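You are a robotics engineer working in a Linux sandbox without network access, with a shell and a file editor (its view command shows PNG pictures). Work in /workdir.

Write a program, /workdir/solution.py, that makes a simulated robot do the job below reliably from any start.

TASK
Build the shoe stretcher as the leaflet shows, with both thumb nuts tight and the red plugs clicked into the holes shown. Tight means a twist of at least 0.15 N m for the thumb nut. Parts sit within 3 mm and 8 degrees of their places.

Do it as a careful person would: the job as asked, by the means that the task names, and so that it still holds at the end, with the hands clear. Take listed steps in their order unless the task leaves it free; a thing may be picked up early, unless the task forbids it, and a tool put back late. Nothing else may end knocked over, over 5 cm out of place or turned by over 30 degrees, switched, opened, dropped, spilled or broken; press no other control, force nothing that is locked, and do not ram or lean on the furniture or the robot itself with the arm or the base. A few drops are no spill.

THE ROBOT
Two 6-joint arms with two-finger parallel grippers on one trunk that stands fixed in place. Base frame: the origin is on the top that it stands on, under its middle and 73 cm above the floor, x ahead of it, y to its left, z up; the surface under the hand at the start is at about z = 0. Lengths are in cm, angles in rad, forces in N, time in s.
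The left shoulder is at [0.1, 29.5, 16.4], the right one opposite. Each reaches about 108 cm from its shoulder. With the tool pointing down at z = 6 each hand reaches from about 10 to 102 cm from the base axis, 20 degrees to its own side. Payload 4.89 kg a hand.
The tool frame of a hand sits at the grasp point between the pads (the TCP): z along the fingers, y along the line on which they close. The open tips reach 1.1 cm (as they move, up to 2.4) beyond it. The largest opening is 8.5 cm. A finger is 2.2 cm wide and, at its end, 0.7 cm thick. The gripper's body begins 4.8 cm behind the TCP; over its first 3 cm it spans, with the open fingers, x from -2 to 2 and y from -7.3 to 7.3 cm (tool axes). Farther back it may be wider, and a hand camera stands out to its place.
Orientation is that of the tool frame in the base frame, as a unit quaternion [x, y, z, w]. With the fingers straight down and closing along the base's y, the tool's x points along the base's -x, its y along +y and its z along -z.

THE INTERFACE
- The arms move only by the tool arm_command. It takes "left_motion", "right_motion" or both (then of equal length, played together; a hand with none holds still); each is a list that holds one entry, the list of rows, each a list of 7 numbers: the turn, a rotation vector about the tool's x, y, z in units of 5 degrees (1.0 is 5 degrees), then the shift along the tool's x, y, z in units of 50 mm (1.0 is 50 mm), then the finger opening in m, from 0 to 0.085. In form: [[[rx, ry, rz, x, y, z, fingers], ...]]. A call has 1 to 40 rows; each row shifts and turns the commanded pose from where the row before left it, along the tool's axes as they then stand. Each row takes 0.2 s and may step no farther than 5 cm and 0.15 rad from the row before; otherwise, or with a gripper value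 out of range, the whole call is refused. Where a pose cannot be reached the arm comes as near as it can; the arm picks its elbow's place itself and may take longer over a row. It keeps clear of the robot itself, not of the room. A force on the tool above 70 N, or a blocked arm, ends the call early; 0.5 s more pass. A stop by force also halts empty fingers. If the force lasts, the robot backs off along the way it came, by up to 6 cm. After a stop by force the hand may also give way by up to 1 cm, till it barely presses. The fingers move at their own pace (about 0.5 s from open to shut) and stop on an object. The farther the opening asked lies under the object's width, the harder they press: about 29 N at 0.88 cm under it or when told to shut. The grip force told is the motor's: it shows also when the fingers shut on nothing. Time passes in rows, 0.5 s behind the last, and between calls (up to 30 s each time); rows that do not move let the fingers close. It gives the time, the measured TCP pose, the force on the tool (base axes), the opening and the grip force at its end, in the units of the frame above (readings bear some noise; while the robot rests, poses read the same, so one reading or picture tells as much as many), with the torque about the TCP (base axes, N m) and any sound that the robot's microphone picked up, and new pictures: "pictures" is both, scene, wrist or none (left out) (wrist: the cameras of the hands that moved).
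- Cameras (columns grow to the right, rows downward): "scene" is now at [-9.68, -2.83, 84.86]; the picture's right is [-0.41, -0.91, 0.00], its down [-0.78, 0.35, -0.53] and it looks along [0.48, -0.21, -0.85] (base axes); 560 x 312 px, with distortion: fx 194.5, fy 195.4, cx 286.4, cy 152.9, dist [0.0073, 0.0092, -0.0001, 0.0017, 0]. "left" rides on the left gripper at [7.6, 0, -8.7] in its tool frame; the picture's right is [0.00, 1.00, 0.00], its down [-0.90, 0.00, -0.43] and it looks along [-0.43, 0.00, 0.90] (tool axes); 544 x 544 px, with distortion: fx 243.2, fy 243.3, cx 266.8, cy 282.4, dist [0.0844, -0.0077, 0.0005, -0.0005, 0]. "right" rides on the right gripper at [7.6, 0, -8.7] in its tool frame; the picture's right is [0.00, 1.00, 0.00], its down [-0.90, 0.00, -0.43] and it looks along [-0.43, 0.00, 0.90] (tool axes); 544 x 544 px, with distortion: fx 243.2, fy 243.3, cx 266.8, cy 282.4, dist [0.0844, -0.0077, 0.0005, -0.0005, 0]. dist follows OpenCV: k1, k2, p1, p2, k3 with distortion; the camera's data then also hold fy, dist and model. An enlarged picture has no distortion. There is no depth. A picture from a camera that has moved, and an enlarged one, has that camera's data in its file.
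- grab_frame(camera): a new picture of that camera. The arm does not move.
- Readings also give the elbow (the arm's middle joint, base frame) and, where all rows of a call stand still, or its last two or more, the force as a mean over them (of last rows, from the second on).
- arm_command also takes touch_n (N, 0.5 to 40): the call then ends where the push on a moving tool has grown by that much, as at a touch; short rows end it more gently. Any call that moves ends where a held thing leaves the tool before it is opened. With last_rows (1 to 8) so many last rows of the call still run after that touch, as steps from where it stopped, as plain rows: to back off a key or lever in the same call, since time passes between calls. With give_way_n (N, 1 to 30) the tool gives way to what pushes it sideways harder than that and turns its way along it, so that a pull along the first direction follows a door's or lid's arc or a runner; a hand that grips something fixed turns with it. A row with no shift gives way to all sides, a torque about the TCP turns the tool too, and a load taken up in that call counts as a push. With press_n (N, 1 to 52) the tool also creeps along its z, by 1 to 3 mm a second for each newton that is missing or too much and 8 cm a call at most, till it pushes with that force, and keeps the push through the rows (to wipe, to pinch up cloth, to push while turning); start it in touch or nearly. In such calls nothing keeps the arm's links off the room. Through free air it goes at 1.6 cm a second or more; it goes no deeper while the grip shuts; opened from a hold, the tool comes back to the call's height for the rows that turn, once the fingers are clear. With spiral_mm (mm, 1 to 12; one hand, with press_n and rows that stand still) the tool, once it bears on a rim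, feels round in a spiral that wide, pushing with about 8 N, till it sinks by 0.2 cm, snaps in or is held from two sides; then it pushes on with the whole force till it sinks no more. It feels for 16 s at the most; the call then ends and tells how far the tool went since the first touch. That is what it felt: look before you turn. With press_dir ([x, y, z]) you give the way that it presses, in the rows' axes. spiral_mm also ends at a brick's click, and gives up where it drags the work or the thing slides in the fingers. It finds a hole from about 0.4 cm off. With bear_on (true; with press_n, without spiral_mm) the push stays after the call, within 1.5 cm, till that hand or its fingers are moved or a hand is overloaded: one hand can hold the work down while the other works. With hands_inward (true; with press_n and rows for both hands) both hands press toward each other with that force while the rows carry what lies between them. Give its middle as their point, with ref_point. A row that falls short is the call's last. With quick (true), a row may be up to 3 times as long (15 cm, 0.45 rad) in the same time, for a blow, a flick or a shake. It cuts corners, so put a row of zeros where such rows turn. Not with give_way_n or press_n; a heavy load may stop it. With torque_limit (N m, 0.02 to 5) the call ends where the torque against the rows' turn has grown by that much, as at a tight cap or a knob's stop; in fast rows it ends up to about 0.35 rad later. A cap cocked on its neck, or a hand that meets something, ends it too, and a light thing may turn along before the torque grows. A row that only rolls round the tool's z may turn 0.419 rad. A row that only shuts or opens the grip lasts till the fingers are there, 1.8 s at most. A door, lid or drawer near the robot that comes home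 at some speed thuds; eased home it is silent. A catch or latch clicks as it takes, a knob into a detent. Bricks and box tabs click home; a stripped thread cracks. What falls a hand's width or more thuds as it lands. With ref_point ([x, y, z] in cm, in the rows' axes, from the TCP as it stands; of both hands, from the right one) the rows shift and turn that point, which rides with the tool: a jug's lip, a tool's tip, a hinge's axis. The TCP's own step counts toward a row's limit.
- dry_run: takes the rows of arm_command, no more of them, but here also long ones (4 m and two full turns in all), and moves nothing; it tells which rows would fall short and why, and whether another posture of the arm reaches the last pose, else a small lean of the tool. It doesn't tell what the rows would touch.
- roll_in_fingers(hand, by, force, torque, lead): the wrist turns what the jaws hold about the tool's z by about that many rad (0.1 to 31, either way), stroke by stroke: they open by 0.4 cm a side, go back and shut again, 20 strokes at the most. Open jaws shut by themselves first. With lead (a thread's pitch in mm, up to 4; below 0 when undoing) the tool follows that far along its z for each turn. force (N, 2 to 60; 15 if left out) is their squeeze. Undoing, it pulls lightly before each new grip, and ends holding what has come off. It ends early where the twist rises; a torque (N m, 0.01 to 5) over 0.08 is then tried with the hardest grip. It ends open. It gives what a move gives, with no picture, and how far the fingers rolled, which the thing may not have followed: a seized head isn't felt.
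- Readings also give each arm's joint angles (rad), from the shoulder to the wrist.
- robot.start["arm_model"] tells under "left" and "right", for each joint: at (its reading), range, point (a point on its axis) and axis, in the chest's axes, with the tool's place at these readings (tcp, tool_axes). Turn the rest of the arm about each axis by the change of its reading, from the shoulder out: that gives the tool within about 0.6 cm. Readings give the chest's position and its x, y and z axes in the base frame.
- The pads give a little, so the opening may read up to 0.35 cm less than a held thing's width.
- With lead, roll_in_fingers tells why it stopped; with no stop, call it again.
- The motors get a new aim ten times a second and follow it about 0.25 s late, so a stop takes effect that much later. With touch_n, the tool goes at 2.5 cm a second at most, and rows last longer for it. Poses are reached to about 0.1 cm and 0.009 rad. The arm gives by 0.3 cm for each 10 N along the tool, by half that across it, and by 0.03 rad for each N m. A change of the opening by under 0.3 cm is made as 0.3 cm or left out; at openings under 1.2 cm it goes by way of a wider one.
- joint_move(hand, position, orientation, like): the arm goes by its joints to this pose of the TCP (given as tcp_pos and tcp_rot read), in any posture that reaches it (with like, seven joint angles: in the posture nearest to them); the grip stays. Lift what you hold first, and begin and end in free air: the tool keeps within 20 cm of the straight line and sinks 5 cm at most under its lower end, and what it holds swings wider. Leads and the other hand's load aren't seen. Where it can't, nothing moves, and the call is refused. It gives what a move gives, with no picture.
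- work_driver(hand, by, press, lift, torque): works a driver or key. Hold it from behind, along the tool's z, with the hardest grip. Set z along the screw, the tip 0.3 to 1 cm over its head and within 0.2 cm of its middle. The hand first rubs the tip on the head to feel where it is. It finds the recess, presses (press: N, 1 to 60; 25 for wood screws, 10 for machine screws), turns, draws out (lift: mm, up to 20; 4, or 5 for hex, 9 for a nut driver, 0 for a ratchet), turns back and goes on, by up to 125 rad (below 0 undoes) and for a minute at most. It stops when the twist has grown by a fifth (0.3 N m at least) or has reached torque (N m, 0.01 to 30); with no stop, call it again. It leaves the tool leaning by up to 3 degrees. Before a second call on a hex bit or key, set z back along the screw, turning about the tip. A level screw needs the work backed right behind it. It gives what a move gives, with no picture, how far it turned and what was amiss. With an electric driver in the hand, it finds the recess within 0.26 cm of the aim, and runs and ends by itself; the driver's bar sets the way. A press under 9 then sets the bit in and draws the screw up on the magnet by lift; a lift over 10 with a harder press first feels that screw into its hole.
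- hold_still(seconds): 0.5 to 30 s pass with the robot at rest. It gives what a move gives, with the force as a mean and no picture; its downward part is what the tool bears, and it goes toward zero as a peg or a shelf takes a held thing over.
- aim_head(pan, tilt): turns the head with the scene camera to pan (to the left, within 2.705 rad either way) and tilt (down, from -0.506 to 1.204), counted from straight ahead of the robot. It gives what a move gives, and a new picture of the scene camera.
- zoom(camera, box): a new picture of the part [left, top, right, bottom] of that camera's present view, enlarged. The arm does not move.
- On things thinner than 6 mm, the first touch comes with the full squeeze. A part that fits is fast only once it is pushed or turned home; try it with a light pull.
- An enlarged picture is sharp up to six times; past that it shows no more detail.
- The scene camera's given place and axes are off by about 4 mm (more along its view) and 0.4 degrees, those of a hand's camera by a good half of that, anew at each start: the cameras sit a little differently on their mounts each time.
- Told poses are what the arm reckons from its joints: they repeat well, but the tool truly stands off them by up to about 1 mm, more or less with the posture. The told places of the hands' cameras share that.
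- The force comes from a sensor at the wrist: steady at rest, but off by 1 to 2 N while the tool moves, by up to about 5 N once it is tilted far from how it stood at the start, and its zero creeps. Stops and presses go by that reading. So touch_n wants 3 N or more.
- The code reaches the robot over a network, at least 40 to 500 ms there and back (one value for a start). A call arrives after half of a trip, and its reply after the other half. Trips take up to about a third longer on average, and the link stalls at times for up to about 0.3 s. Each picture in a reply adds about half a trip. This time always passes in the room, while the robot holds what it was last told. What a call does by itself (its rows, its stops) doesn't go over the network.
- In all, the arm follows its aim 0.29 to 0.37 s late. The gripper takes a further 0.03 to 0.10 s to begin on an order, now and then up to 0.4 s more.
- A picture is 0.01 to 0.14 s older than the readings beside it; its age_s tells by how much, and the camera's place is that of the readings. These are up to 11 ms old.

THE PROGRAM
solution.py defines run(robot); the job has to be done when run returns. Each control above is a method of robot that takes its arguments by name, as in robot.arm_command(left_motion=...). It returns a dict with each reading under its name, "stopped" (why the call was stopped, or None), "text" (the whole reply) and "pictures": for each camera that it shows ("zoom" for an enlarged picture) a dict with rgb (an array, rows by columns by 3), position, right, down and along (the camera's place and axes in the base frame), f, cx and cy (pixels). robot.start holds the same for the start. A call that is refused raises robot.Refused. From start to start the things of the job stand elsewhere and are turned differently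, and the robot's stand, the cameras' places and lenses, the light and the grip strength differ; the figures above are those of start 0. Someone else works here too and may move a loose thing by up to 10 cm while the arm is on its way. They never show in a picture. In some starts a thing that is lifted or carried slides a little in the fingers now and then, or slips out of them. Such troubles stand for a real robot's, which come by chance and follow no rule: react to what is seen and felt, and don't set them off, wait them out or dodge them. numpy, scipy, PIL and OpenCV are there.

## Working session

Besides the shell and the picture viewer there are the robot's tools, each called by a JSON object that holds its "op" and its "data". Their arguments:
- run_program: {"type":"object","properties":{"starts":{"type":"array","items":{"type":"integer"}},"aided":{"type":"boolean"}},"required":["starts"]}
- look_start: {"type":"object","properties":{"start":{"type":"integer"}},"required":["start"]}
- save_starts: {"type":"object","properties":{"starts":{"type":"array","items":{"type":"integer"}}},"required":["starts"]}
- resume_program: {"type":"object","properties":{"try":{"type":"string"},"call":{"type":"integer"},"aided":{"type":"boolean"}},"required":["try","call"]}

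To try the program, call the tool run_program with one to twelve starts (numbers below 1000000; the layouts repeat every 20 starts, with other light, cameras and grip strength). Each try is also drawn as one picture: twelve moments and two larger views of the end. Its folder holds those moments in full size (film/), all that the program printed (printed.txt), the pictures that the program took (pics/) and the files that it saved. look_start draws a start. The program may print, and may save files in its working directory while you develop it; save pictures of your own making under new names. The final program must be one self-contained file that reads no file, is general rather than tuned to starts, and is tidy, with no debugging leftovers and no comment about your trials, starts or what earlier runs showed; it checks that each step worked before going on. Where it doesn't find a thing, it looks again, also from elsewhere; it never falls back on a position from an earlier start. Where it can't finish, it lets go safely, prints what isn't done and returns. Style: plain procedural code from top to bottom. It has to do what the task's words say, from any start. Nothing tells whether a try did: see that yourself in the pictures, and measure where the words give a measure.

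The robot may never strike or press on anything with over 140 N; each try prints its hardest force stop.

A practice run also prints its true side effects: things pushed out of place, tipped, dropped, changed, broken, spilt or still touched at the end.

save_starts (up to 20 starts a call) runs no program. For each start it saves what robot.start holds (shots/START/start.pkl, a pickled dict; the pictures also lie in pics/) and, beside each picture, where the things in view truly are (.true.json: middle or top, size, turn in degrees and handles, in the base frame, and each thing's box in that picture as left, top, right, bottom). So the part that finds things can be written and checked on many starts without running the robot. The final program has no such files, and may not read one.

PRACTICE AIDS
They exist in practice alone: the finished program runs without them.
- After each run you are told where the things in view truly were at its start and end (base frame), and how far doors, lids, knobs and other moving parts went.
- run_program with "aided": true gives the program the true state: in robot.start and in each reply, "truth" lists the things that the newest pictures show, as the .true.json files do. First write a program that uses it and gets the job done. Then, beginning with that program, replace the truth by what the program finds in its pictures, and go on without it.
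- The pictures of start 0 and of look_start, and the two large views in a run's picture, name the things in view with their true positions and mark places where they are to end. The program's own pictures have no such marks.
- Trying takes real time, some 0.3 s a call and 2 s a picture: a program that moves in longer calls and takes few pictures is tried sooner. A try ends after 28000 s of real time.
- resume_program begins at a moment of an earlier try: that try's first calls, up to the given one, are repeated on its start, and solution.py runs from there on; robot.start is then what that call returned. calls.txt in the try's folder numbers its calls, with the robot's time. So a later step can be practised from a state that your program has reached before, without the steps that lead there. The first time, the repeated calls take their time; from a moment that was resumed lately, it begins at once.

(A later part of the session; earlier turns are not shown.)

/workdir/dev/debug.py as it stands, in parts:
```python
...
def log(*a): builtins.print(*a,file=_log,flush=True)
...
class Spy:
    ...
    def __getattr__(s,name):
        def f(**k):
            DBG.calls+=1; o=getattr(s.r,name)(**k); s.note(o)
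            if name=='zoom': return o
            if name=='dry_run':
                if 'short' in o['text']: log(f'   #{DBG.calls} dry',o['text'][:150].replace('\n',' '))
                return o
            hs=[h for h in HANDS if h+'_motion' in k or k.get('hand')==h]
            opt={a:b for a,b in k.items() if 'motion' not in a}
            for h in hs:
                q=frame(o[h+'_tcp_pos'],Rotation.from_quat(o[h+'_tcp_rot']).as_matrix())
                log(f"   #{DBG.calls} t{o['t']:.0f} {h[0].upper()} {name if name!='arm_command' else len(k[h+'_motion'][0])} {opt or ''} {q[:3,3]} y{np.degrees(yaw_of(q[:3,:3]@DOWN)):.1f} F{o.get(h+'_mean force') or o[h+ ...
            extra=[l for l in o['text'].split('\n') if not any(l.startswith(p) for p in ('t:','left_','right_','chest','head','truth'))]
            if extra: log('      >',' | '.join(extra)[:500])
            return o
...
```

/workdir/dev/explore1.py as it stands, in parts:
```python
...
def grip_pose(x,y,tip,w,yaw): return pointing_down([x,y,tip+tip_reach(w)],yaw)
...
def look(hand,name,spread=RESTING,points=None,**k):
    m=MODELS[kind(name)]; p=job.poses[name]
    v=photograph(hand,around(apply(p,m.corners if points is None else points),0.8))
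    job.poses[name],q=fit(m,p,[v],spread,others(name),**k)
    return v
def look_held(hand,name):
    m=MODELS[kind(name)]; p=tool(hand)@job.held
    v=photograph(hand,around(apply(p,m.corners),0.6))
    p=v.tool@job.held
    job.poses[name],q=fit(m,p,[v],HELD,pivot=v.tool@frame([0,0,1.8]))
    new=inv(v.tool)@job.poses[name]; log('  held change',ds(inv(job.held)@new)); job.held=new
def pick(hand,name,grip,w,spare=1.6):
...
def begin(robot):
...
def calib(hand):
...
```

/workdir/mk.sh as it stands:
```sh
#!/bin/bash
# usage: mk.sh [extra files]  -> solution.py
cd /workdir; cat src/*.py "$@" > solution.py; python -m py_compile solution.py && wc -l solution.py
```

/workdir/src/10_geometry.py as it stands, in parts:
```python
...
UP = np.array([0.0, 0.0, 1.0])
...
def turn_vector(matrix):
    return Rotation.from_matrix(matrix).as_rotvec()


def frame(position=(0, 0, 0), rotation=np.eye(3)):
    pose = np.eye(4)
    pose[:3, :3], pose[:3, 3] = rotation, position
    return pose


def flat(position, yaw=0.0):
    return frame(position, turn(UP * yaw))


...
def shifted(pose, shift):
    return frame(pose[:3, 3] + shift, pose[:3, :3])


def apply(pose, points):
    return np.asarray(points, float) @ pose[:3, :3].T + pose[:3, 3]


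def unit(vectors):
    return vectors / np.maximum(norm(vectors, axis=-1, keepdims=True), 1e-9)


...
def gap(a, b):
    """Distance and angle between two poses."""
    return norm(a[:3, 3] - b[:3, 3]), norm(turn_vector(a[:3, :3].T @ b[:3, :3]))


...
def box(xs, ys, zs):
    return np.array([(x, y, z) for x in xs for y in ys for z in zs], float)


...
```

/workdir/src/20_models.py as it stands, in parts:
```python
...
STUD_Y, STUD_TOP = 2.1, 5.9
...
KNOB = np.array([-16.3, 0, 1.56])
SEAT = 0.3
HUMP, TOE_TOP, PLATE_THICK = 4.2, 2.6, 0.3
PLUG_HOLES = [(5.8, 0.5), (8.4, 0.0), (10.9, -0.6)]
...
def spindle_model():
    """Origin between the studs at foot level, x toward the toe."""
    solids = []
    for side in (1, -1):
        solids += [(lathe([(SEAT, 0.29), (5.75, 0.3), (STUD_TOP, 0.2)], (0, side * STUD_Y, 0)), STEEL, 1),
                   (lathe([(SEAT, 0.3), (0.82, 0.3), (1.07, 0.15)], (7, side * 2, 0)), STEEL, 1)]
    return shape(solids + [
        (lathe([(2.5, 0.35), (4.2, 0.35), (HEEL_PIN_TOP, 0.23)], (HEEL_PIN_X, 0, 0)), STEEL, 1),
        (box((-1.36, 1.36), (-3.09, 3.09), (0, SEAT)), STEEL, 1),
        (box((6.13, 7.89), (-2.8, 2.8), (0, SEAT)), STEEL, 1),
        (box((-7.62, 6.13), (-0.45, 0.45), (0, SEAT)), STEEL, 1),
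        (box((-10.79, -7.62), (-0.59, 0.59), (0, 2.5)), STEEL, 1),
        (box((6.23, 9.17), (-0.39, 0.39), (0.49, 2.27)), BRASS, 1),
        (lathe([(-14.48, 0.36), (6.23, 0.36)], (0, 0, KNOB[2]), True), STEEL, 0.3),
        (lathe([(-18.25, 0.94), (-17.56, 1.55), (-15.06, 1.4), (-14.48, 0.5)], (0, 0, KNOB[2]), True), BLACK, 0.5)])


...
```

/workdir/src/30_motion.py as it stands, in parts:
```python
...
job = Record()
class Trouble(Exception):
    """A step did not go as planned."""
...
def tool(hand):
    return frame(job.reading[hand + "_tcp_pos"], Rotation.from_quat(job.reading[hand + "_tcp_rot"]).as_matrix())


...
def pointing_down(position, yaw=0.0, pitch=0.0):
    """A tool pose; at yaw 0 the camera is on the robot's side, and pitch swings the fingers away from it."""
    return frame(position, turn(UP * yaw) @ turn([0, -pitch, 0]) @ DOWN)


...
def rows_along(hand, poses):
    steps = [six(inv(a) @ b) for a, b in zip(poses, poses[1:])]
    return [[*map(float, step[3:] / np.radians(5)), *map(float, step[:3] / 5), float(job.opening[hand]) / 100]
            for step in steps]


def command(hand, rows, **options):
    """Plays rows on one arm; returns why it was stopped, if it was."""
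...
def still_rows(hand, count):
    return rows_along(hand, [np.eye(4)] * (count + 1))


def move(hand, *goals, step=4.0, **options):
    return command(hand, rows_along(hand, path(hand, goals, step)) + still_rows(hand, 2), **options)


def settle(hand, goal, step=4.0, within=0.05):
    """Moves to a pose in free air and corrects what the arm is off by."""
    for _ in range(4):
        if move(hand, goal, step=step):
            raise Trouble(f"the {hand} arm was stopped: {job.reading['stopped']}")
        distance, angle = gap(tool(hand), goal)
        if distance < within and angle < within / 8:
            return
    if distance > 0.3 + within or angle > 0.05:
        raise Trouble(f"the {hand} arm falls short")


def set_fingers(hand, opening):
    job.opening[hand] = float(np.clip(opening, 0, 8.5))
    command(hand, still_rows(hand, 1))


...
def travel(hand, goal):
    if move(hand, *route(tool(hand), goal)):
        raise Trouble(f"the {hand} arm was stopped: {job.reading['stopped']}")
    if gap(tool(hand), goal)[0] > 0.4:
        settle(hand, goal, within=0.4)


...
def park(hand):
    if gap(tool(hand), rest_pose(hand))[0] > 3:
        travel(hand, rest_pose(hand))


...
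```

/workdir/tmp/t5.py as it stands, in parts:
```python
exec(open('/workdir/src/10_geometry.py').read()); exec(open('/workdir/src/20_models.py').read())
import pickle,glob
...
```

```bash
cd /workdir; sed -i "s/('t:','left_','right_','chest','head','truth')/('t:','left_','right_','chest','head','truth','left joints','right joints','stopped in row')/; s/o\['stopped'\] or ''/(o['stopped'] or '')[:90]/" dev/debug.py; grep -v "joints allow" runs/009_start11/log.txt | cut -c1-200 | sed -n '/== pick left/,$p' | grep -v " 3  \[" ; grep -v "joints allow" runs/009_start6/log.txt | cut -c1-200 | sed -n '/== pick left/,$p'; grep calib runs/009*/log.txt
```

```text
== pick left half left
   #43 t67 L 24  [29.22 28.73 10.45] y-86.2 F[0.34, -0.12, -0.22] T[0.02, -0.03, 0.02] w5.52 g0.0 
  fit025 v[15] left half q 0.81 [28.4  33.62  1.04] yaw -85.6 lean [0.1 0.1] | moved [-0.06 -0.05  0.04] [-0.1  0.1  0.4]
  fit026 v[16] left half q 0.82 [28.38 33.63  1.03] yaw -85.6 lean [0.1 0.1] | moved [-0.02 -0.01 -0.  ] [ 0.  0. -0.]
   #50 t76 L 8 {'touch_n': 10} [29.1  28.8   4.46] y-85.8 F[-0.08, 0.02, 0.2] T[0.0, -0.05, 0.0] w5.52 g0.0 
   #51 t77 L 1  [29.09 28.8   4.48] y-85.8 F[-0.51, -0.02, 0.84] T[0.02, -0.02, 0.03] w3.89 g37.1 
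   #52 t79 L 8  [29.08 28.79  5.98] y-85.8 F[-0.23, 0.24, -1.33] T[-0.06, -0.05, -0.01] w3.89 g37.6 
   #53 t81 L 5  [29.11 28.78  8.98] y-85.8 F[-0.38, -0.19, 0.0] T[0.01, -0.04, -0.01] w2.71 g0.0 stopped in row 5 (left hand): the held thing left the tool; the commanded pose is now the measured one
  fit027 v[17] left half q 0.11 [28.45 33.44  5.48] yaw -87.0 lean [-1.2  0.4] | moved [ 0.18  0.07 -0.13] [-0.3 -1.3 -1.4]
  held change [ 0.18  0.07 -0.13] [-0.3 -1.3 -1.4]
== place left half left
   #56 t87 L 17  [38.13 -7.75 11.29] y-88.5 F[-0.03, -0.21, -0.3] T[0.02, -0.02, 0.02] w2.71 g0.0 
  fit028 v[18] left half q 0.10 [37.64 -3.14  8.11] yaw -87.9 lean [2.8 1.6] | moved [ 0.1  -0.06  0.28] [-1.3  3.1  1.8]
  held change [ 0.1  -0.06  0.28] [-1.3  3.1  1.8]
  fit029 v[19] spindle q 0.76 [28.57 -3.04  1.  ] yaw -89.6 lean [-0.   0.2] | moved [ 0.02 -0.02 -0.03] [-0.  -0.   0.1]
   #59 t89 L 4  [30.91 -7.49 11.3 ] y-90.2 F[-0.43, -0.18, -0.07] T[0.01, 0.02, -0.01] w2.71 g0.2 
  fit030 v[20] left half q 0.14 [30.45 -3.02  8.27] yaw -87.6 lean [ 1.5 -0.8] | moved [-0.   -0.21  0.36] [1.1 1.2 2. ]
  held change [-0.   -0.21  0.36] [1.1 1.2 2. ]
  fit031 v[21] left half q 0.16 [30.53 -2.93  7.51] yaw -87.7 lean [1.2 2.1] | moved [-0.13 -0.14  0.31] [-1.9  1.3  1.9]
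  held change [-0.13 -0.14  0.31] [-1.9  1.3  1.9]
   #70 t109 L 37 {'touch_n': 5} [30.93 -7.58  5.1 ] y-93.9 F[0.1, -0.2, 0.1] T[0.02, 0.02, 0.0] w2.71 g0.0 stopped in row 36 (left hand): the force on the tool changed by as much as was asked; the com
  reached [ 0.03 -0.02  0.87] [-0.2  0.3  0.2]
  fit032 v[22] left half q 0.21 [30.63 -3.57  1.94] yaw -89.2 lean [-3.2  0.1] | moved [ 0.5  -0.03 -0.25] [ 0.3 -3.4  0.1]
  held change [ 0.5  -0.03 -0.25] [ 0.3 -3.4  0.1]
  reached [ 0.52 -0.05  0.63] [ 0.1 -3.1  0.3]
   #72 t110 L 1  [30.97 -7.59  5.16] y-93.9 F[0.77, -0.81, 0.71] T[0.1, 0.03, 0.01] w4.2 g0.0 
   #73 t112 L 6  [30.95 -7.59 10.1 ] y-93.9 F[-0.18, -0.24, -0.17] T[0.04, -0.01, -0.01] w4.24 g0.0 
  fit033 v[23] left half q 0.12 [30.53 -3.16  1.23] yaw -90.0 lean [ 0.6 -0.1] | moved [ 0.13 -0.14 -0.06] [ 0.3  0.6 -0.5]
 seat [ 0.13 -0.14 -0.06] [ 0.3  0.6 -0.5]
   #75 t117 L 20  [31.32 -8.02  7.58] y0.6 F[-0.25, -0.54, -0.3] T[0.02, -0.03, 0.03] w0.0 g30.4 
   #76 t122 L 19 {'touch_n': 4} [31.29 -8.02  5.04] y0.1 F[-0.1, 0.21, -0.08] T[-0.01, -0.03, 0.01] w0.0 g30.1 
  touch at -1.2600089358650854
   #77 t124 L 5 {'press_n': 10} [31.3  -8.03  3.41] y0.1 F[-0.42, 0.32, 2.03] T[0.05, 0.05, 0.01] w0.0 g30.6 
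  pressed 10 -2.8900089358650853
   #78 t126 L 5 {'press_n': 20} [31.3  -8.03  3.4 ] y0.1 F[-3.22, 4.53, 17.73] T[0.07, 0.11, 0.05] w0.0 g27.7 
  pressed 20 -2.9000089358650856
   #79 t127 L 4  [31.33 -7.97  7.65] y0.1 F[-0.21, 0.32, 0.02] T[-0.02, -0.03, -0.01] w0.0 g30.1 
  fit034 v[24] spindle q 0.42 [28.51 -2.92  1.04] yaw -89.8 lean [-0.6  0.6] | moved [-0.12 -0.06  0.04] [-0.4 -0.6 -0.2]
  fit035 v[25] left half q 0.06 [30.5  -3.05  1.36] yaw -86.8 lean [-0.7  0.5] | moved [ 0.03 -0.17  0.07] [-0.3 -0.6  2.7]
 seat [ 0.14 -0.12  0.04] [ 0.1 -0.1  2.9]
== pick right half right
   #82 t133 L 22  [37.92 52.16 27.69] y0.1 F[-0.23, 0.35, 0.15] T[0.04, -0.04, 0.0] w0.0 g30.6 
   #83 t137 R 13  [ 26.36 -27.88  10.46] y-59.8 F[1.13, 0.13, -0.28] T[-0.02, 0.13, 0.0] w5.52 g0.1 
  fit036 v[26] right half q 0.80 [ 24.18 -23.43   1.06] yaw -60.1 lean [0.1 0. ] | moved [-0.08 -0.04  0.06] [-0.   0.1 -0.1]
  fit037 v[27] right half q 0.80 [ 24.18 -23.44   1.05] yaw -60.1 lean [0.1 0.1] | moved [ 0.   -0.   -0.01] [-0.  0.  0.]
   #90 t145 R 8 {'touch_n': 10} [ 26.32 -27.86   4.48] y-60.4 F[0.46, -0.08, 0.17] T[-0.01, 0.08, 0.0] w5.52 g0.0 
   #91 t147 R 1  [ 26.31 -27.86   4.5 ] y-60.4 F[-0.04, 0.08, 0.96] T[-0.05, 0.06, -0.03] w3.89 g38.1 
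   #92 t149 R 8  [ 26.35 -27.85   5.98] y-60.4 F[0.47, 0.08, -1.02] T[0.0, 0.05, -0.01] w3.89 g37.6 
   #93 t151 R 5  [ 26.33 -27.84   9.01] y-60.4 F[0.3, 0.31, -0.89] T[-0.05, 0.05, -0.02] w3.89 g38.3 
  fit038 v[28] right half q 0.81 [ 24.12 -23.45   5.52] yaw -60.1 lean [ 0.2 -0.2] | moved [-0.04 -0.1  -0.02] [ 0.3  0.1 -0.1]
  held change [-0.04 -0.1  -0.02] [ 0.3  0.1 -0.1]
== place right half right
   #96 t156 R 12  [19.25 -7.84 11.58] y-89.8 F[0.55, 0.56, -1.16] T[-0.06, 0.05, -0.01] w3.89 g37.7 
  fit039 v[29] right half q 0.85 [19.47 -3.02  8.05] yaw -89.4 lean [-0.7  0.8] | moved [ 0.01 -0.01 -0.01] [-0.2 -0.1  0. ]
  held change [ 0.01 -0.01 -0.01] [-0.2 -0.1  0. ]
  fit040 v[30] spindle q 0.36 [28.48 -3.06  0.97] yaw -90.3 lean [-0.3  0.9] | moved [ 0.14 -0.04 -0.08] [-0.3  0.3 -0.5]
   #99 t158 R 4  [26.3  -7.88 11.36] y-90.6 F[1.15, 0.09, -0.96] T[-0.06, 0.06, 0.0] w3.89 g38.2 
  fit041 v[31] right half q 0.86 [26.6  -3.04  7.83] yaw -90.3 lean [-0.3  1. ] | moved [-0.01 -0.    0.01] [-0.  0.  0.]
  held change [-0.01 -0.    0.01] [-0.  0.  0.]
  fit042 v[32] right half q 0.86 [26.53 -3.16  7.19] yaw -90.3 lean [-0.3  0.5] | moved [-0. -0.  0.] [0. 0. 0.]
  held change [-0. -0.  0.] [0. 0. 0.]
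   #110 t174 R 38 {'touch_n': 5} [26.22 -8.01  8.27] y-90.6 F[0.1, -0.3, 1.6] T[0.0, 0.0, -0.03] w3.89 g37.7 stopped in row 19 (right hand): the force on the tool changed by as much as was asked; the 
  reached [ 0.06 -0.02  3.48] [-0.1  0.1 -0. ]
  fit043 v[33] right half q 0.20 [26.41 -3.33  4.73] yaw -89.7 lean [-2.3  1.5] | moved [ 0.17 -0.09 -0.01] [-0.4 -2.   0.6]
  held change [ 0.17 -0.09 -0.01] [-0.4 -2.   0.6]
  reached [ 0.23 -0.1   3.48] [-0.6 -1.9  0.6]
   #112 t176 R 1  [26.21 -8.02  8.26] y-90.6 F[-0.13, 0.01, 0.66] T[-0.05, -0.01, 0.0] w4.24 g0.8 
   #113 t178 R 6  [26.23 -7.99 13.27] y-90.6 F[0.36, 0.07, 0.23] T[-0.02, 0.09, -0.02] w4.24 g0.1 
  fit044 v[34] right half q 0.07 [26.38 -2.98  0.98] yaw -90.9 lean [-0.5  1.2] | moved [-0.07  0.   -0.31] [-0.3 -0.2 -0.7]
 seat [-0.07  0.   -0.31] [-0.3 -0.2 -0.7]
   #115 t182 R 18  [25.85 -8.03  9.26] y-0.2 F[-8.26, -6.05, 33.53] T[-0.03, 0.04, 0.0] w0.0 g0.1 stopped in row 18 (right hand): the force on the tool passed its limit at 70 N (the readings are from 
== pick left half left
   #43 t62 L 23  [24.06 32.08 15.79] y-85.1 F[0.4, -0.5, -0.8] T[0.08, 0.03, 0.0] w5.51 g0.1 
   #44 t64 L 4  [24.18 32.1  10.5 ] y-85.1 F[0.7, 0.35, -0.47] T[-0.04, 0.03, 0.01] w5.51 g0.0 
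  fit025 v[15] left half q 0.73 [23.39 37.07  1.06] yaw -85.3 lean [0.1 0. ] | moved [-0.12  0.05  0.06] [ 0.   0.1 -0.3]
   #46 t65 L 3  [24.14 32.09  9.96] y-85.1 F[-0.4, -0.3, 0.1] T[0.06, -0.08, 0.01] w5.51 g0.1 
   #47 t66 L 3  [24.14 32.09  9.96] y-85.1 F[-0.6, -0.3, 0.2] T[0.06, -0.11, 0.01] w5.51 g0.1 
   #48 t67 L 3  [24.14 32.09  9.96] y-85.1 F[-0.4, -0.4, 0.2] T[0.07, -0.08, 0.01] w5.51 g0.0 
   #49 t68 L 3  [24.14 32.09  9.96] y-85.1 F[-0.6, -0.3, 0.4] T[0.05, -0.11, 0.01] w5.51 g0.0 
runs/009_start11/log.txt:calib right [ 0.23  0.1  -0.02] [-0.1  0.1  0.1] [28.6  -3.06  1.05] yaw -89.6 lean [0.  0.4] 0.826799598630515
runs/009_start11/log.txt:calib left [-0.06  0.1   0.26] [ 0.1  0.1 -0.1] [28.59 -3.02  1.03] yaw -89.6 lean [-0.   0.2] 0.9105596176598254
runs/009_start6/log.txt:calib right [ 0.04 -0.1   0.07] [ 0.1 -0.  -0.1] [23.66  0.55  1.02] yaw -89.5 lean [0.1 0.4] 1.0655126735679383
runs/009_start6/log.txt:calib left [ 0.21 -0.07  0.66] [-0.1 -0.1 -0. ] [23.65  0.42  1.05] yaw -89.3 lean [-0.   0.2] 2.1879337856282826
runs/009_start8/log.txt:calib right [-0.05  0.2   0.38] [0.  0.1 0. ] [29.06 -5.11  1.12] yaw -90.0 lean [0.  0.2] 1.5307619491790547
runs/009_start8/log.txt:calib left [0.17 0.08 0.05] [ 0.  -0.  -0.1] [28.91 -5.01  1.01] yaw -90.0 lean [0.  0.3] 1.2951178210843055
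```

```bash
cd /workdir; sed -n '/^def begin/,/^def calib/p' dev/explore1.py | head -n -1 > /dev/null; sed '/^def run/,$d' dev/explore1.py > dev/lib1.py; cat > dev/explore2.py <<'E'
def run(robot):
    import os
    log(os.getcwd())
    begin(robot); park('right'); h='left'
    G=pointing_down([30,-8,11],-np.pi/2); travel(h,G); job.robot=robot
    def rep(tag): log(tag,(tool(h)[:3,3]-G[:3,3]).round(2),np.degrees(turn_vector(tool(h)[:3,:3]@G[:3,:3].T)).round(2),job.reading['left_joint angles'])
    def rel(poses,rest=2): command(h,rows_along(h,poses)+still_rows(h,rest))
    rep('at')
    for k in range(10): rel([G,shifted(G,[.02,0,0])]); rep(f'x+{.02*(k+1):.2f}')
    for k in range(10): rel([G,shifted(G,[-.02,0,0])]); rep(f'x+{.2-.02*(k+1):.2f}')
    for k in range(8): rel([G,G@flat([0,0,0],-.002)]); rep(f'yaw {np.degrees(.002*(k+1)):.2f}')
    for k in range(8): rel([G,G@flat([0,0,0],.002)]); rep(f'yaw {np.degrees(.016-.002*(k+1)):.2f}')
    for d,a in [([.5,.5,1],.04),([-.5,-.5,1],-.04),([0,0,1],0)]:
        A=shifted(G,d)@flat([0,0,0],a)
        for k in range(3): rel([G,A,A,G]); rep(f'fast {d}')
        mid=[frame(A[:3,3]*(1-s)+G[:3,3]*s,(G@flat([0,0,0],a*(1-s)))[:3,:3]) for s in (.3,.6,.8,.9,.95,1)]
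        for k in range(3): rel([G,A,A]+mid); rep(f'slow {d}')
    for k in range(12): rel([G,shifted(G,[0,0,-.05])]); rep(f'z-{.05*(k+1):.2f}')
E
./mk.sh dev/debug.py dev/lib1.py dev/explore2.py
```

```text
708 solution.py
```

{"op": "run_program", "data": {"starts": [8], "aided": true}}

```text
start 8: the program ran to its end; ended at 115 s after 72 calls; force stops 0; side effects: none; picture: runs/010_start8/film.png
truly, at the start (base frame, cm): stretcher spindle middle [29.0, -0.5, 4.0], turned -90.0 degrees; left wooden toe half middle [29.8, 25.9, 3.1], turned -86.0 degrees; right wooden toe half middle [24.4, -26.9, 3.1], turned -105.0 degrees; brass hinge plate middle [42.5, 7.0, 1.9], turned -90.0 degrees; wooden heel block middle [41.0, -1.8, 3.1], turned -18.0 degrees; thumb nut middle [37.2, 16.6, 1.7], turned -124.0 degrees; thumb nut middle [45.3, 30.0, 1.7], turned 101.0 degrees; stretcher leaflet middle [61.6, -5.2, 13.3], turned -89.0 degrees; drilled plug block middle [40.5, -29.0, 1.9], turned -90.0 degrees; blue work board middle [34.5, -3.0, 0.9], turned -90.0 degrees
truly, at the end (base frame, cm): stretcher spindle middle [29.0, -0.5, 4.0], turned -90.0 degrees; left wooden toe half middle [29.8, 25.9, 3.1], turned -86.0 degrees; right wooden toe half middle [24.4, -26.9, 3.1], turned -105.0 degrees; brass hinge plate middle [42.5, 7.0, 1.9], turned -90.0 degrees; wooden heel block middle [41.0, -1.8, 3.1], turned -18.0 degrees; thumb nut middle [37.2, 16.6, 1.7], turned -124.0 degrees; thumb nut middle [45.3, 30.0, 1.7], turned 101.0 degrees; red bunion plug middle [40.5, -24.4, 3.0], turned -90.0 degrees; red bunion plug middle [40.5, -29.0, 3.0], turned -90.0 degrees; red bunion plug middle [40.5, -33.6, 3.0], turned -90.0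 degrees; blue work board middle [34.5, -3.0, 0.9], turned -90.0 degrees; drilled plug block middle [40.5, -29.0, 1.9], turned -90.0 degrees; stretcher leaflet middle [61.6, -5.2, 13.3], turned -89.0 degrees
```

```bash
cd /workdir; head -1 runs/010_start8/log.txt; sed -n '/^at /,$p' runs/010_start8/log.txt
```

```text
/workdir/runs/010_start8
at [-0.12  0.09 -0.05] [ 0.08 -0.24 -0.08] [0.881, 0.271, 0.0, 1.902, 2.175, 1.574, -0.691]
x+0.02 [-0.02  0.11 -0.05] [ 0.08 -0.24 -0.08] [0.88, 0.272, 0.0, 1.901, 2.173, 1.574, -0.693]
x+0.04 [-0.02  0.11 -0.05] [ 0.08 -0.24 -0.08] [0.88, 0.272, 0.0, 1.901, 2.173, 1.574, -0.693]
x+0.06 [-0.02  0.11 -0.05] [ 0.08 -0.24 -0.08] [0.88, 0.272, 0.0, 1.901, 2.173, 1.574, -0.693]
x+0.08 [-0.02  0.11 -0.05] [ 0.08 -0.24 -0.08] [0.88, 0.272, 0.0, 1.901, 2.173, 1.574, -0.693]
x+0.10 [-0.02  0.11 -0.05] [ 0.08 -0.24 -0.08] [0.88, 0.272, 0.0, 1.901, 2.173, 1.574, -0.693]
x+0.12 [ 0.08  0.11 -0.07] [ 0.08 -0.24 -0.08] [0.878, 0.272, 0.0, 1.901, 2.173, 1.574, -0.695]
x+0.14 [ 0.08  0.11 -0.07] [ 0.08 -0.24 -0.08] [0.878, 0.272, 0.0, 1.901, 2.173, 1.574, -0.695]
x+0.16 [ 0.08  0.11 -0.06] [ 0.08 -0.24 -0.08] [0.878, 0.272, 0.0, 1.901, 2.173, 1.574, -0.695]
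x+0.18 [ 0.08  0.11 -0.06] [ 0.08 -0.24 -0.08] [0.878, 0.272, 0.0, 1.901, 2.173, 1.574, -0.695]
x+0.20 [ 0.08  0.11 -0.06] [ 0.08 -0.24 -0.08] [0.878, 0.272, 0.0, 1.901, 2.173, 1.574, -0.695]
x+0.18 [ 0.08  0.11 -0.06] [ 0.08 -0.24 -0.08] [0.878, 0.272, 0.0, 1.901, 2.173, 1.574, -0.695]
x+0.16 [ 0.08  0.11 -0.06] [ 0.08 -0.24 -0.08] [0.878, 0.272, 0.0, 1.901, 2.173, 1.574, -0.695]
x+0.14 [ 0.08  0.11 -0.07] [ 0.08 -0.24 -0.08] [0.878, 0.272, 0.0, 1.901, 2.173, 1.574, -0.695]
x+0.12 [ 0.08  0.11 -0.07] [ 0.08 -0.24 -0.08] [0.878, 0.272, 0.0, 1.901, 2.173, 1.574, -0.695]
x+0.10 [ 0.08  0.11 -0.07] [ 0.08 -0.24 -0.08] [0.878, 0.272, 0.0, 1.901, 2.173, 1.574, -0.695]
x+0.08 [-0.02  0.09 -0.05] [ 0.08 -0.24 -0.08] [0.88, 0.272, 0.0, 1.901, 2.173, 1.574, -0.693]
x+0.06 [-0.02  0.09 -0.06] [ 0.08 -0.24 -0.08] [0.88, 0.272, 0.0, 1.901, 2.173, 1.574, -0.693]
x+0.04 [-0.02  0.09 -0.06] [ 0.08 -0.24 -0.08] [0.88, 0.272, 0.0, 1.901, 2.173, 1.574, -0.693]
x+0.02 [-0.02  0.09 -0.06] [ 0.08 -0.24 -0.08] [0.88, 0.272, 0.0, 1.901, 2.173, 1.574, -0.693]
x+0.00 [-0.02  0.09 -0.06] [ 0.08 -0.24 -0.08] [0.88, 0.272, 0.0, 1.901, 2.173, 1.574, -0.693]
yaw 0.11 [-0.02  0.09 -0.06] [ 0.08 -0.24 -0.08] [0.88, 0.272, 0.0, 1.901, 2.173, 1.574, -0.693]
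yaw 0.23 [-0.02  0.09 -0.06] [ 0.08 -0.24 -0.08] [0.88, 0.272, 0.0, 1.901, 2.173, 1.574, -0.693]
yaw 0.34 [-0.02  0.09 -0.06] [ 0.08 -0.24 -0.08] [0.88, 0.272, 0.0, 1.901, 2.173, 1.574, -0.693]
yaw 0.46 [-0.02  0.09 -0.06] [ 0.08 -0.24  0.4 ] [0.88, 0.272, 0.0, 1.901, 2.173, 1.574, -0.684]
yaw 0.57 [-0.02  0.09 -0.06] [ 0.08 -0.24  0.4 ] [0.88, 0.272, 0.0, 1.901, 2.173, 1.574, -0.684]
yaw 0.69 [-0.02  0.09 -0.06] [ 0.08 -0.24  0.4 ] [0.88, 0.272, 0.0, 1.901, 2.173, 1.574, -0.684]
yaw 0.80 [-0.02  0.09 -0.06] [ 0.08 -0.24  0.4 ] [0.88, 0.272, 0.0, 1.901, 2.173, 1.574, -0.684]
yaw 0.92 [-0.02  0.09 -0.06] [ 0.08 -0.24  0.97] [0.88, 0.272, 0.0, 1.901, 2.173, 1.574, -0.675]
yaw 0.80 [-0.02  0.09 -0.06] [ 0.08 -0.24  0.97] [0.88, 0.272, 0.0, 1.901, 2.173, 1.574, -0.675]
yaw 0.69 [-0.02  0.09 -0.06] [ 0.08 -0.24  0.4 ] [0.88, 0.272, 0.0, 1.901, 2.173, 1.574, -0.684]
yaw 0.57 [-0.02  0.09 -0.06] [ 0.08 -0.24  0.4 ] [0.88, 0.272, 0.0, 1.901, 2.173, 1.574, -0.684]
yaw 0.46 [-0.02  0.09 -0.06] [ 0.08 -0.24  0.4 ] [0.88, 0.272, 0.0, 1.901, 2.173, 1.574, -0.684]
yaw 0.34 [-0.02  0.09 -0.06] [ 0.08 -0.24  0.4 ] [0.88, 0.272, 0.0, 1.901, 2.173, 1.574, -0.684]
yaw 0.23 [-0.02  0.09 -0.06] [ 0.08 -0.24  0.4 ] [0.88, 0.272, 0.0, 1.901, 2.173, 1.574, -0.684]
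yaw 0.11 [-0.02  0.09 -0.07] [ 0.08 -0.24 -0.08] [0.88, 0.272, 0.0, 1.901, 2.175, 1.574, -0.693]
yaw 0.00 [-0.02  0.09 -0.07] [ 0.08 -0.24 -0.08] [0.88, 0.272, 0.0, 1.901, 2.175, 1.574, -0.693]
fast [0.5, 0.5, 1] [-0.1   0.14 -0.04] [ 0.   -0.16 -0.16] [0.88, 0.271, 0.0, 1.904, 2.175, 1.574, -0.693]
fast [0.5, 0.5, 1] [-0.09  0.15 -0.04] [ 0.   -0.16 -0.16] [0.88, 0.271, 0.0, 1.904, 2.176, 1.573, -0.695]
fast [0.5, 0.5, 1] [-0.08  0.14 -0.04] [ 0.41 -0.24 -0.16] [0.881, 0.272, 0.0, 1.899, 2.168, 1.578, -0.693]
slow [0.5, 0.5, 1] [-0.06  0.11 -0.02] [ 0.32 -0.16 -0.4 ] [0.881, 0.272, 0.0, 1.899, 2.169, 1.576, -0.696]
slow [0.5, 0.5, 1] [-0.05  0.11 -0.02] [ 0.24 -0.24 -0.32] [0.881, 0.272, 0.0, 1.899, 2.169, 1.576, -0.695]
slow [0.5, 0.5, 1] [ 0.    0.08 -0.02] [ 0.16 -0.16 -0.32] [0.88, 0.272, 0.0, 1.897, 2.169, 1.576, -0.696]
fast [-0.5, -0.5, 1] [-0.1   0.08 -0.06] [ 0.32 -0.16  0.08] [0.881, 0.272, 0.0, 1.899, 2.171, 1.576, -0.688]
fast [-0.5, -0.5, 1] [-0.07  0.1  -0.08] [ 0.32 -0.16 -0.  ] [0.881, 0.272, 0.0, 1.901, 2.171, 1.578, -0.688]
fast [-0.5, -0.5, 1] [-0.03  0.05 -0.09] [ 0.32  0.16 -0.16] [0.88, 0.276, 0.0, 1.897, 2.168, 1.573, -0.693]
slow [-0.5, -0.5, 1] [-0.04  0.08 -0.04] [ 0.32  0.16 -0.  ] [0.88, 0.274, 0.0, 1.897, 2.166, 1.573, -0.691]
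slow [-0.5, -0.5, 1] [-0.06  0.04 -0.05] [0.32 0.   0.08] [0.881, 0.274, 0.0, 1.897, 2.168, 1.574, -0.689]
slow [-0.5, -0.5, 1] [-0.04  0.08 -0.07] [0.32 0.   0.08] [0.88, 0.274, 0.0, 1.897, 2.168, 1.574, -0.688]
fast [0, 0, 1] [-0.03  0.09 -0.03] [0.32 0.   0.08] [0.88, 0.274, 0.0, 1.897, 2.168, 1.574, -0.688]
fast [0, 0, 1] [-0.03  0.09 -0.04] [0.32 0.   0.08] [0.88, 0.274, 0.0, 1.897, 2.168, 1.574, -0.688]
fast [0, 0, 1] [-0.03  0.09 -0.04] [0.32 0.   0.08] [0.88, 0.274, 0.0, 1.897, 2.168, 1.574, -0.688]
slow [0, 0, 1] [-0.04  0.09 -0.05] [0.32 0.   0.08] [0.88, 0.274, 0.0, 1.897, 2.168, 1.574, -0.688]
slow [0, 0, 1] [-0.04  0.09 -0.05] [0.32 0.   0.08] [0.88, 0.274, 0.0, 1.897, 2.168, 1.574, -0.688]
slow [0, 0, 1] [-0.04  0.09 -0.05] [0.32 0.   0.08] [0.88, 0.274, 0.0, 1.897, 2.168, 1.574, -0.688]
z-0.05 [-0.04  0.05 -0.16] [0.32 0.   0.08] [0.88, 0.276, 0.0, 1.899, 2.169, 1.574, -0.688]
z-0.10 [-0.04  0.05 -0.16] [0.32 0.   0.08] [0.88, 0.276, 0.0, 1.899, 2.169, 1.574, -0.688]
z-0.15 [-0.04  0.09 -0.25] [0.32 0.   0.08] [0.88, 0.278, 0.0, 1.899, 2.173, 1.574, -0.688]
z-0.20 [-0.04  0.09 -0.25] [0.32 0.   0.08] [0.88, 0.276, 0.0, 1.899, 2.173, 1.574, -0.688]
z-0.25 [-0.05  0.08 -0.38] [0.32 0.   0.08] [0.88, 0.278, 0.0, 1.901, 2.175, 1.574, -0.688]
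z-0.30 [-0.05  0.08 -0.37] [0.32 0.   0.08] [0.88, 0.278, 0.0, 1.901, 2.175, 1.574, -0.688]
z-0.35 [-0.05  0.08 -0.37] [0.32 0.   0.08] [0.88, 0.278, 0.0, 1.901, 2.175, 1.574, -0.688]
z-0.40 [-0.03  0.08 -0.46] [0.32 0.   0.08] [0.88, 0.279, 0.0, 1.902, 2.178, 1.574, -0.688]
z-0.45 [-0.03  0.08 -0.46] [0.32 0.   0.08] [0.88, 0.279, 0.0, 1.902, 2.178, 1.574, -0.688]
z-0.50 [-0.03  0.06 -0.56] [0.32 0.   0.08] [0.88, 0.281, 0.0, 1.902, 2.18, 1.574, -0.688]
z-0.55 [-0.03  0.06 -0.56] [0.32 0.   0.08] [0.88, 0.281, 0.0, 1.902, 2.18, 1.574, -0.688]
z-0.60 [-0.06  0.05 -0.68] [0.32 0.   0.08] [0.88, 0.283, 0.0, 1.904, 2.183, 1.574, -0.688]
```

```bash
cd /workdir
python - <<'E'
s=open('src/30_motion.py').read()
i=s.index('def settle'); j=s.index('def set_fingers')
s=s[:i]+'''def settle(hand, goal, step=4.0, within=0.11):
    """Moves to a pose in free air and corrects what the arm is off by."""
    for _ in range(3):
        if move(hand, goal, step=step):
            raise Trouble(f"the {hand} arm was stopped: {job.reading['stopped']}")
        distance, angle = gap(tool(hand), goal)
        if distance < within and angle < within / 11:
            return
    if distance > 0.3 + within or angle > 0.05:
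        raise Trouble(f"the {hand} arm falls short")


def creep(hand, shift):
    """Shifts the tool across its axis by less than the arm's smallest step: slightly turned out, straight back."""
    x, y, _ = shift @ tool(hand)[:3, :3]
    angle = min(np.hypot(x, y) / 0.8, 0.14)
    out, turned = frame(0.8 * unit(np.array([y, -x, 0]))), flat([0, 0, 0], angle)
    aside = turned @ out @ inv(turned)
    command(hand, rows_along(hand, [np.eye(4), turned, turned @ out, aside, aside @ inv(out)]) + still_rows(hand, 3))


def slide(hand, shift, step, **options):
    """Moves the tool along a straight line from where it is."""
    count = int(norm(shift) / step - 1e-6) + 1
    poses = [shifted(tool(hand), shift * k / count) for k in range(count + 1)]
    return command(hand, rows_along(hand, poses) + still_rows(hand, 2), **options)


'''+s[j:]
open('src/30_motion.py','w').write(s)
s=open('src/20_models.py').read().replace('SEAT = 0.3\n','SEAT = 0.38\n').replace('(0, SEAT))','(0, 0.3))').replace('[(SEAT, 0.','[(0.3, 0.')
open('src/20_models.py','w').write(s)
E
cat >> dev/lib1.py <<'E'
import os
START=int(os.getcwd().split('start')[-1])
def align(hand,point,target):
    for k in range(3):
        e=(target-apply(tool(hand)@job.held,point))*[1,1,0]
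        log('  align err',e.round(3))
        if norm(e)<0.02: break
        creep(hand,e)
E
cat > dev/explore3.py <<'E'
def run(robot):
    begin(robot); calib('left'); hand='left'; name='left half'
    gx,gy,tip,w=[(4.9,.35,1.15,3.9),(0.6,.15,2.7,3.5),(2.2,.25,2.3,3.75)][(START//20)%3]
    log('GRIP',gx,tip)
    pick(hand,name,grip_pose(gx,gy,tip,w,0),w)
    seat=frame([0,STUD_Y,SEAT]); entry=STUD_TOP-SEAT
    goal=lambda h,off=(0,0,0): job.poses['spindle']@shifted(seat,UP*h+off)@inv(job.held)
    offs=[(0,0),(.08,0),(-.08,0),(0,.08),(0,-.08)] if (START//60)%2==0 else [(0,0),(.14,0),(-.14,0),(0,.14),(0,-.14),(0,.22)]
    for off in offs:
        travel(hand,goal(entry+1,np.array([0,7,0])))
        look_held(hand,name); look(hand,'spindle',points=box((-11,9),(-3,3),(0,6)))
        move(hand,goal(entry+1)); settle(hand,goal(entry+.25,np.array([*off,0]))); look_held(hand,name)
        align(hand,[0,0,0],apply(job.poses['spindle']@seat,[*off,0]))
        job.reading=job.robot.hold_still(seconds=0.6); F0=np.array(job.reading['left_mean force'])
        for k in range(12):
            slide(hand,-UP*0.1,0.2); job.reading=job.robot.hold_still(seconds=0.5)
            F=np.array(job.reading['left_mean force'])-F0
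            rel=(inv(job.poses['spindle'])@tool(hand)@job.held)[:3,3]-[0,STUD_Y,STUD_TOP]
            log('PROBE',off,rel,F@job.poses['spindle'][:3,:3])
            if F[2]>7: break
        look_held(hand,name); log('PROBE end',(inv(job.poses['spindle'])@job.poses[name])[:3,3]-[0,STUD_Y,STUD_TOP])
        slide(hand,UP*2.2,0.5)
E
./mk.sh dev/debug.py dev/lib1.py dev/explore3.py
```

```text
736 solution.py
```

{"op": "run_program", "data": {"starts": [8,28,48,68,88,108], "aided": true}}

```text
start 8: the program ran to its end; ended at 252 s after 206 calls; force stops 0; side effects: stretcher far is still touched; picture: runs/011_start8/film.png
truly, at the start (base frame, cm): stretcher spindle middle [29.0, -0.5, 4.0], turned -90.0 degrees; left wooden toe half middle [29.8, 25.9, 3.1], turned -86.0 degrees; right wooden toe half middle [24.4, -26.9, 3.1], turned -105.0 degrees; brass hinge plate middle [42.5, 7.0, 1.9], turned -90.0 degrees; wooden heel block middle [41.0, -1.8, 3.1], turned -18.0 degrees; thumb nut middle [37.2, 16.6, 1.7], turned -124.0 degrees; thumb nut middle [45.3, 30.0, 1.7], turned 101.0 degrees; stretcher leaflet middle [61.6, -5.2, 13.3], turned -89.0 degrees; drilled plug block middle [40.5, -29.0, 1.9], turned -90.0 degrees; blue work board middle [34.5, -3.0, 0.9], turned -90.0 degrees
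truly, at the end (base frame, cm): stretcher spindle middle [29.0, -0.6, 4.0], turned -90.0 degrees; left wooden toe half middle [31.3, -11.0, 10.3], turned -90.0 degrees; right wooden toe half middle [24.4, -26.9, 3.1], turned -105.0 degrees; brass hinge plate middle [42.5, 7.0, 1.9], turned -90.0 degrees; wooden heel block middle [41.0, -1.8, 3.1], turned -18.0 degrees; thumb nut middle [37.2, 16.6, 1.7], turned -124.0 degrees; thumb nut middle [45.3, 30.0, 1.7], turned 101.0 degrees; red bunion plug middle [40.5, -24.4, 3.0], turned -90.0 degrees; red bunion plug middle [40.5, -29.0, 3.0], turned -90.0 degrees; red bunion plug middle [40.5, -33.6, 3.0], turned -90.0 degrees; blue work board middle [34.5, -3.0, 0.9], turned -90.0 degrees; drilled plug block middle [40.5, -29.0, 1.9], turned -90.0 degrees; stretcher leaflet middle [61.6, -5.2, 13.3], turned -89.0 degrees

start 28: the program ran to its end; ended at 293 s after 201 calls; force stops 0; side effects: stretcher far is still touched; picture: runs/011_start28/film.png
truly, at the start (base frame, cm): stretcher spindle middle [29.0, -0.5, 4.0], turned -90.0 degrees; left wooden toe half middle [29.8, 25.9, 3.1], turned -86.0 degrees; right wooden toe half middle [24.4, -26.9, 3.1], turned -105.0 degrees; brass hinge plate middle [42.5, 7.0, 1.9], turned -90.0 degrees; wooden heel block middle [41.0, -1.8, 3.1], turned -18.0 degrees; thumb nut middle [37.2, 16.6, 1.7], turned -124.0 degrees; thumb nut middle [45.3, 30.0, 1.7], turned 101.0 degrees; stretcher leaflet middle [61.6, -5.2, 13.3], turned -89.0 degrees; drilled plug block middle [40.5, -29.0, 1.9], turned -90.0 degrees
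truly, at the end (base frame, cm): stretcher spindle middle [29.0, -0.5, 4.0], turned -90.0 degrees; left wooden toe half middle [31.3, -10.8, 10.2], turned -90.0 degrees; right wooden toe half middle [24.4, -26.9, 3.1], turned -105.0 degrees; brass hinge plate middle [42.5, 7.0, 1.9], turned -90.0 degrees; wooden heel block middle [41.0, -1.8, 3.1], turned -18.0 degrees; thumb nut middle [37.2, 16.6, 1.7], turned -124.0 degrees; thumb nut middle [45.3, 30.0, 1.7], turned 101.0 degrees; red bunion plug middle [40.5, -24.4, 3.0], turned -90.0 degrees; red bunion plug middle [40.5, -29.0, 3.0], turned -90.0 degrees; red bunion plug middle [40.5, -33.6, 3.0], turned -90.0 degrees; blue work board middle [34.5, -3.0, 0.9], turned -90.0 degrees; drilled plug block middle [40.5, -29.0, 1.9], turned -90.0 degrees; stretcher leaflet middle [61.6, -5.2, 13.3], turned -89.0 degrees

start 48: the program ran to its end; ended at 278 s after 213 calls; force stops 0; side effects: none; picture: runs/011_start48/film.png
truly, at the start (base frame, cm): stretcher spindle middle [29.0, -0.5, 4.0], turned -90.0 degrees; left wooden toe half middle [29.8, 25.9, 3.1], turned -86.0 degrees; right wooden toe half middle [24.4, -26.8, 3.1], turned -105.0 degrees; brass hinge plate middle [42.5, 7.0, 1.9], turned -90.0 degrees; wooden heel block middle [41.0, -1.8, 3.1], turned -18.0 degrees; thumb nut middle [37.2, 16.6, 1.7], turned -124.0 degrees; thumb nut middle [45.3, 30.0, 1.7], turned 101.0 degrees; red bunion plug middle [40.5, -24.4, 3.0], turned -90.0 degrees; red bunion plug middle [40.5, -29.0, 3.0], turned -90.0 degrees; red bunion plug middle [40.5, -33.6, 3.0], turned -90.0 degrees; stretcher leaflet middle [61.6, -5.2, 13.3], turned -89.0 degrees; drilled plug block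 middle [40.5, -29.0, 1.9], turned -90.0 degrees; blue work board middle [34.5, -3.0, 0.9], turned -90.0 degrees
truly, at the end (base frame, cm): stretcher spindle middle [29.0, -0.5, 4.0], turned -90.0 degrees; left wooden toe half middle [24.1, 20.8, 3.1], turned -85.0 degrees; right wooden toe half middle [24.4, -26.8, 3.1], turned -105.0 degrees; brass hinge plate middle [42.5, 7.0, 1.9], turned -90.0 degrees; wooden heel block middle [41.0, -1.8, 3.1], turned -18.0 degrees; thumb nut middle [37.2, 16.6, 1.7], turned -124.0 degrees; thumb nut middle [45.3, 30.0, 1.7], turned 101.0 degrees; red bunion plug middle [40.5, -24.4, 3.0], turned -90.0 degrees; red bunion plug middle [40.5, -29.0, 3.0], turned -90.0 degrees; red bunion plug middle [40.5, -33.6, 3.0], turned -90.0 degrees; blue work board middle [34.5, -3.0, 0.9], turned -90.0 degrees; drilled plug block middle [40.5, -29.0, 1.9], turned -90.0 degrees; stretcher leaflet middle [61.6, -5.2, 13.3], turned -89.0 degrees

start 68: the program ran to its end; ended at 372 s after 246 calls; force stops 0; side effects: stretcher far is still touched; picture: runs/011_start68/film.png
truly, at the start (base frame, cm): stretcher spindle middle [29.0, -0.5, 4.0], turned -90.0 degrees; left wooden toe half middle [29.8, 25.9, 3.1], turned -86.0 degrees; right wooden toe half middle [24.4, -26.8, 3.1], turned -105.0 degrees; brass hinge plate middle [42.5, 7.0, 1.9], turned -90.0 degrees; wooden heel block middle [41.0, -1.8, 3.1], turned -18.0 degrees; thumb nut middle [37.2, 16.6, 1.7], turned -124.0 degrees; thumb nut middle [45.3, 30.0, 1.7], turned 101.0 degrees; stretcher leaflet middle [61.6, -5.2, 13.3], turned -89.0 degrees; drilled plug block middle [40.5, -29.0, 1.9], turned -90.0 degrees
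truly, at the end (base frame, cm): stretcher spindle middle [29.0, -0.5, 4.0], turned -90.0 degrees; left wooden toe half middle [31.5, -10.9, 10.3], turned -90.0 degrees; right wooden toe half middle [24.4, -26.8, 3.1], turned -105.0 degrees; brass hinge plate middle [42.5, 7.0, 1.9], turned -90.0 degrees; wooden heel block middle [41.0, -1.8, 3.1], turned -18.0 degrees; thumb nut middle [37.2, 16.6, 1.7], turned -124.0 degrees; thumb nut middle [45.3, 30.0, 1.7], turned 101.0 degrees; red bunion plug middle [40.5, -24.4, 3.0], turned -90.0 degrees; red bunion plug middle [40.5, -29.0, 3.0], turned -90.0 degrees; red bunion plug middle [40.5, -33.6, 3.0], turned -90.0 degrees; blue work board middle [34.5, -3.0, 0.9], turned -90.0 degrees; drilled plug block middle [40.5, -29.0, 1.9], turned -90.0 degrees; stretcher leaflet middle [61.6, -5.2, 13.3], turned -89.0 degrees

start 88: the program ran to its end; ended at 377 s after 239 calls; force stops 0; side effects: stretcher far is still touched; picture: runs/011_start88/film.png
truly, at the start (base frame, cm): stretcher spindle middle [29.0, -0.5, 4.0], turned -90.0 degrees; left wooden toe half middle [29.8, 25.9, 3.1], turned -86.0 degrees; right wooden toe half middle [24.4, -26.9, 3.1], turned -105.0 degrees; brass hinge plate middle [42.5, 7.0, 1.9], turned -90.0 degrees; wooden heel block middle [41.0, -1.8, 3.1], turned -18.0 degrees; thumb nut middle [37.2, 16.6, 1.7], turned -124.0 degrees; thumb nut middle [45.3, 30.0, 1.7], turned 101.0 degrees; red bunion plug middle [40.5, -24.4, 3.0], turned -90.0 degrees; red bunion plug middle [40.5, -29.0, 3.0], turned -90.0 degrees; red bunion plug middle [40.5, -33.6, 3.0], turned -90.0 degrees; drilled plug block middle [40.5, -29.0, 1.9], turned -90.0 degrees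; stretcher leaflet middle [61.6, -5.2, 13.3], turned -89.0 degrees; blue work board middle [34.5, -3.0, 0.9], turned -90.0 degrees
truly, at the end (base frame, cm): stretcher spindle middle [29.0, -0.4, 4.0], turned -90.0 degrees; left wooden toe half middle [31.8, -10.7, 10.5], turned -89.0 degrees; right wooden toe half middle [24.4, -26.9, 3.1], turned -105.0 degrees; brass hinge plate middle [42.5, 7.0, 1.9], turned -90.0 degrees; wooden heel block middle [41.0, -1.8, 3.1], turned -19.0 degrees; thumb nut middle [37.2, 16.6, 1.7], turned -124.0 degrees; thumb nut middle [45.3, 30.0, 1.7], turned 101.0 degrees; red bunion plug middle [40.5, -24.4, 3.0], turned -90.0 degrees; red bunion plug middle [40.5, -29.0, 3.0], turned -90.0 degrees; red bunion plug middle [40.5, -33.6, 3.0], turned -90.0 degrees; blue work board middle [34.5, -3.0, 0.9], turned -90.0 degrees; drilled plug block middle [40.5, -29.0, 1.9], turned -90.0 degrees; stretcher leaflet middle [61.6, -5.2, 13.3], turned -89.0 degrees

start 108: the program ran to its end; ended at 319 s after 246 calls; force stops 0; side effects: stretcher far is still touched; picture: runs/011_start108/film.png
truly, at the start (base frame, cm): stretcher spindle middle [29.0, -0.5, 4.0], turned -90.0 degrees; left wooden toe half middle [29.8, 25.9, 3.1], turned -86.0 degrees; right wooden toe half middle [24.4, -26.9, 3.1], turned -105.0 degrees; brass hinge plate middle [42.5, 7.0, 1.9], turned -90.0 degrees; wooden heel block middle [41.0, -1.8, 3.1], turned -18.0 degrees; thumb nut middle [37.2, 16.6, 1.7], turned -124.0 degrees; thumb nut middle [45.3, 30.0, 1.7], turned 101.0 degrees; red bunion plug middle [40.5, -24.4, 3.0], turned -90.0 degrees; stretcher leaflet middle [61.6, -5.2, 13.3], turned -89.0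 degrees; drilled plug block middle [40.5, -29.0, 1.9], turned -90.0 degrees; blue work board middle [34.5, -3.0, 0.9], turned -90.0 degrees
truly, at the end (base frame, cm): stretcher spindle middle [29.0, -0.3, 4.0], turned -90.0 degrees; left wooden toe half middle [31.6, -10.4, 9.7], turned -91.0 degrees; right wooden toe half middle [24.4, -26.8, 3.1], turned -105.0 degrees; brass hinge plate middle [42.5, 7.0, 1.9], turned -90.0 degrees; wooden heel block middle [41.0, -1.8, 3.1], turned -19.0 degrees; thumb nut middle [37.2, 16.6, 1.7], turned -124.0 degrees; thumb nut middle [45.3, 30.0, 1.7], turned 101.0 degrees; red bunion plug middle [40.5, -24.4, 3.0], turned -90.0 degrees; red bunion plug middle [40.5, -29.0, 3.0], turned -90.0 degrees; red bunion plug middle [40.5, -33.6, 3.0], turned -90.0 degrees; blue work board middle [34.5, -3.0, 0.9], turned -90.0 degrees; drilled plug block middle [40.5, -29.0, 1.9], turned -90.0 degrees; stretcher leaflet middle [61.6, -5.2, 13.3], turned -89.0 degrees
```

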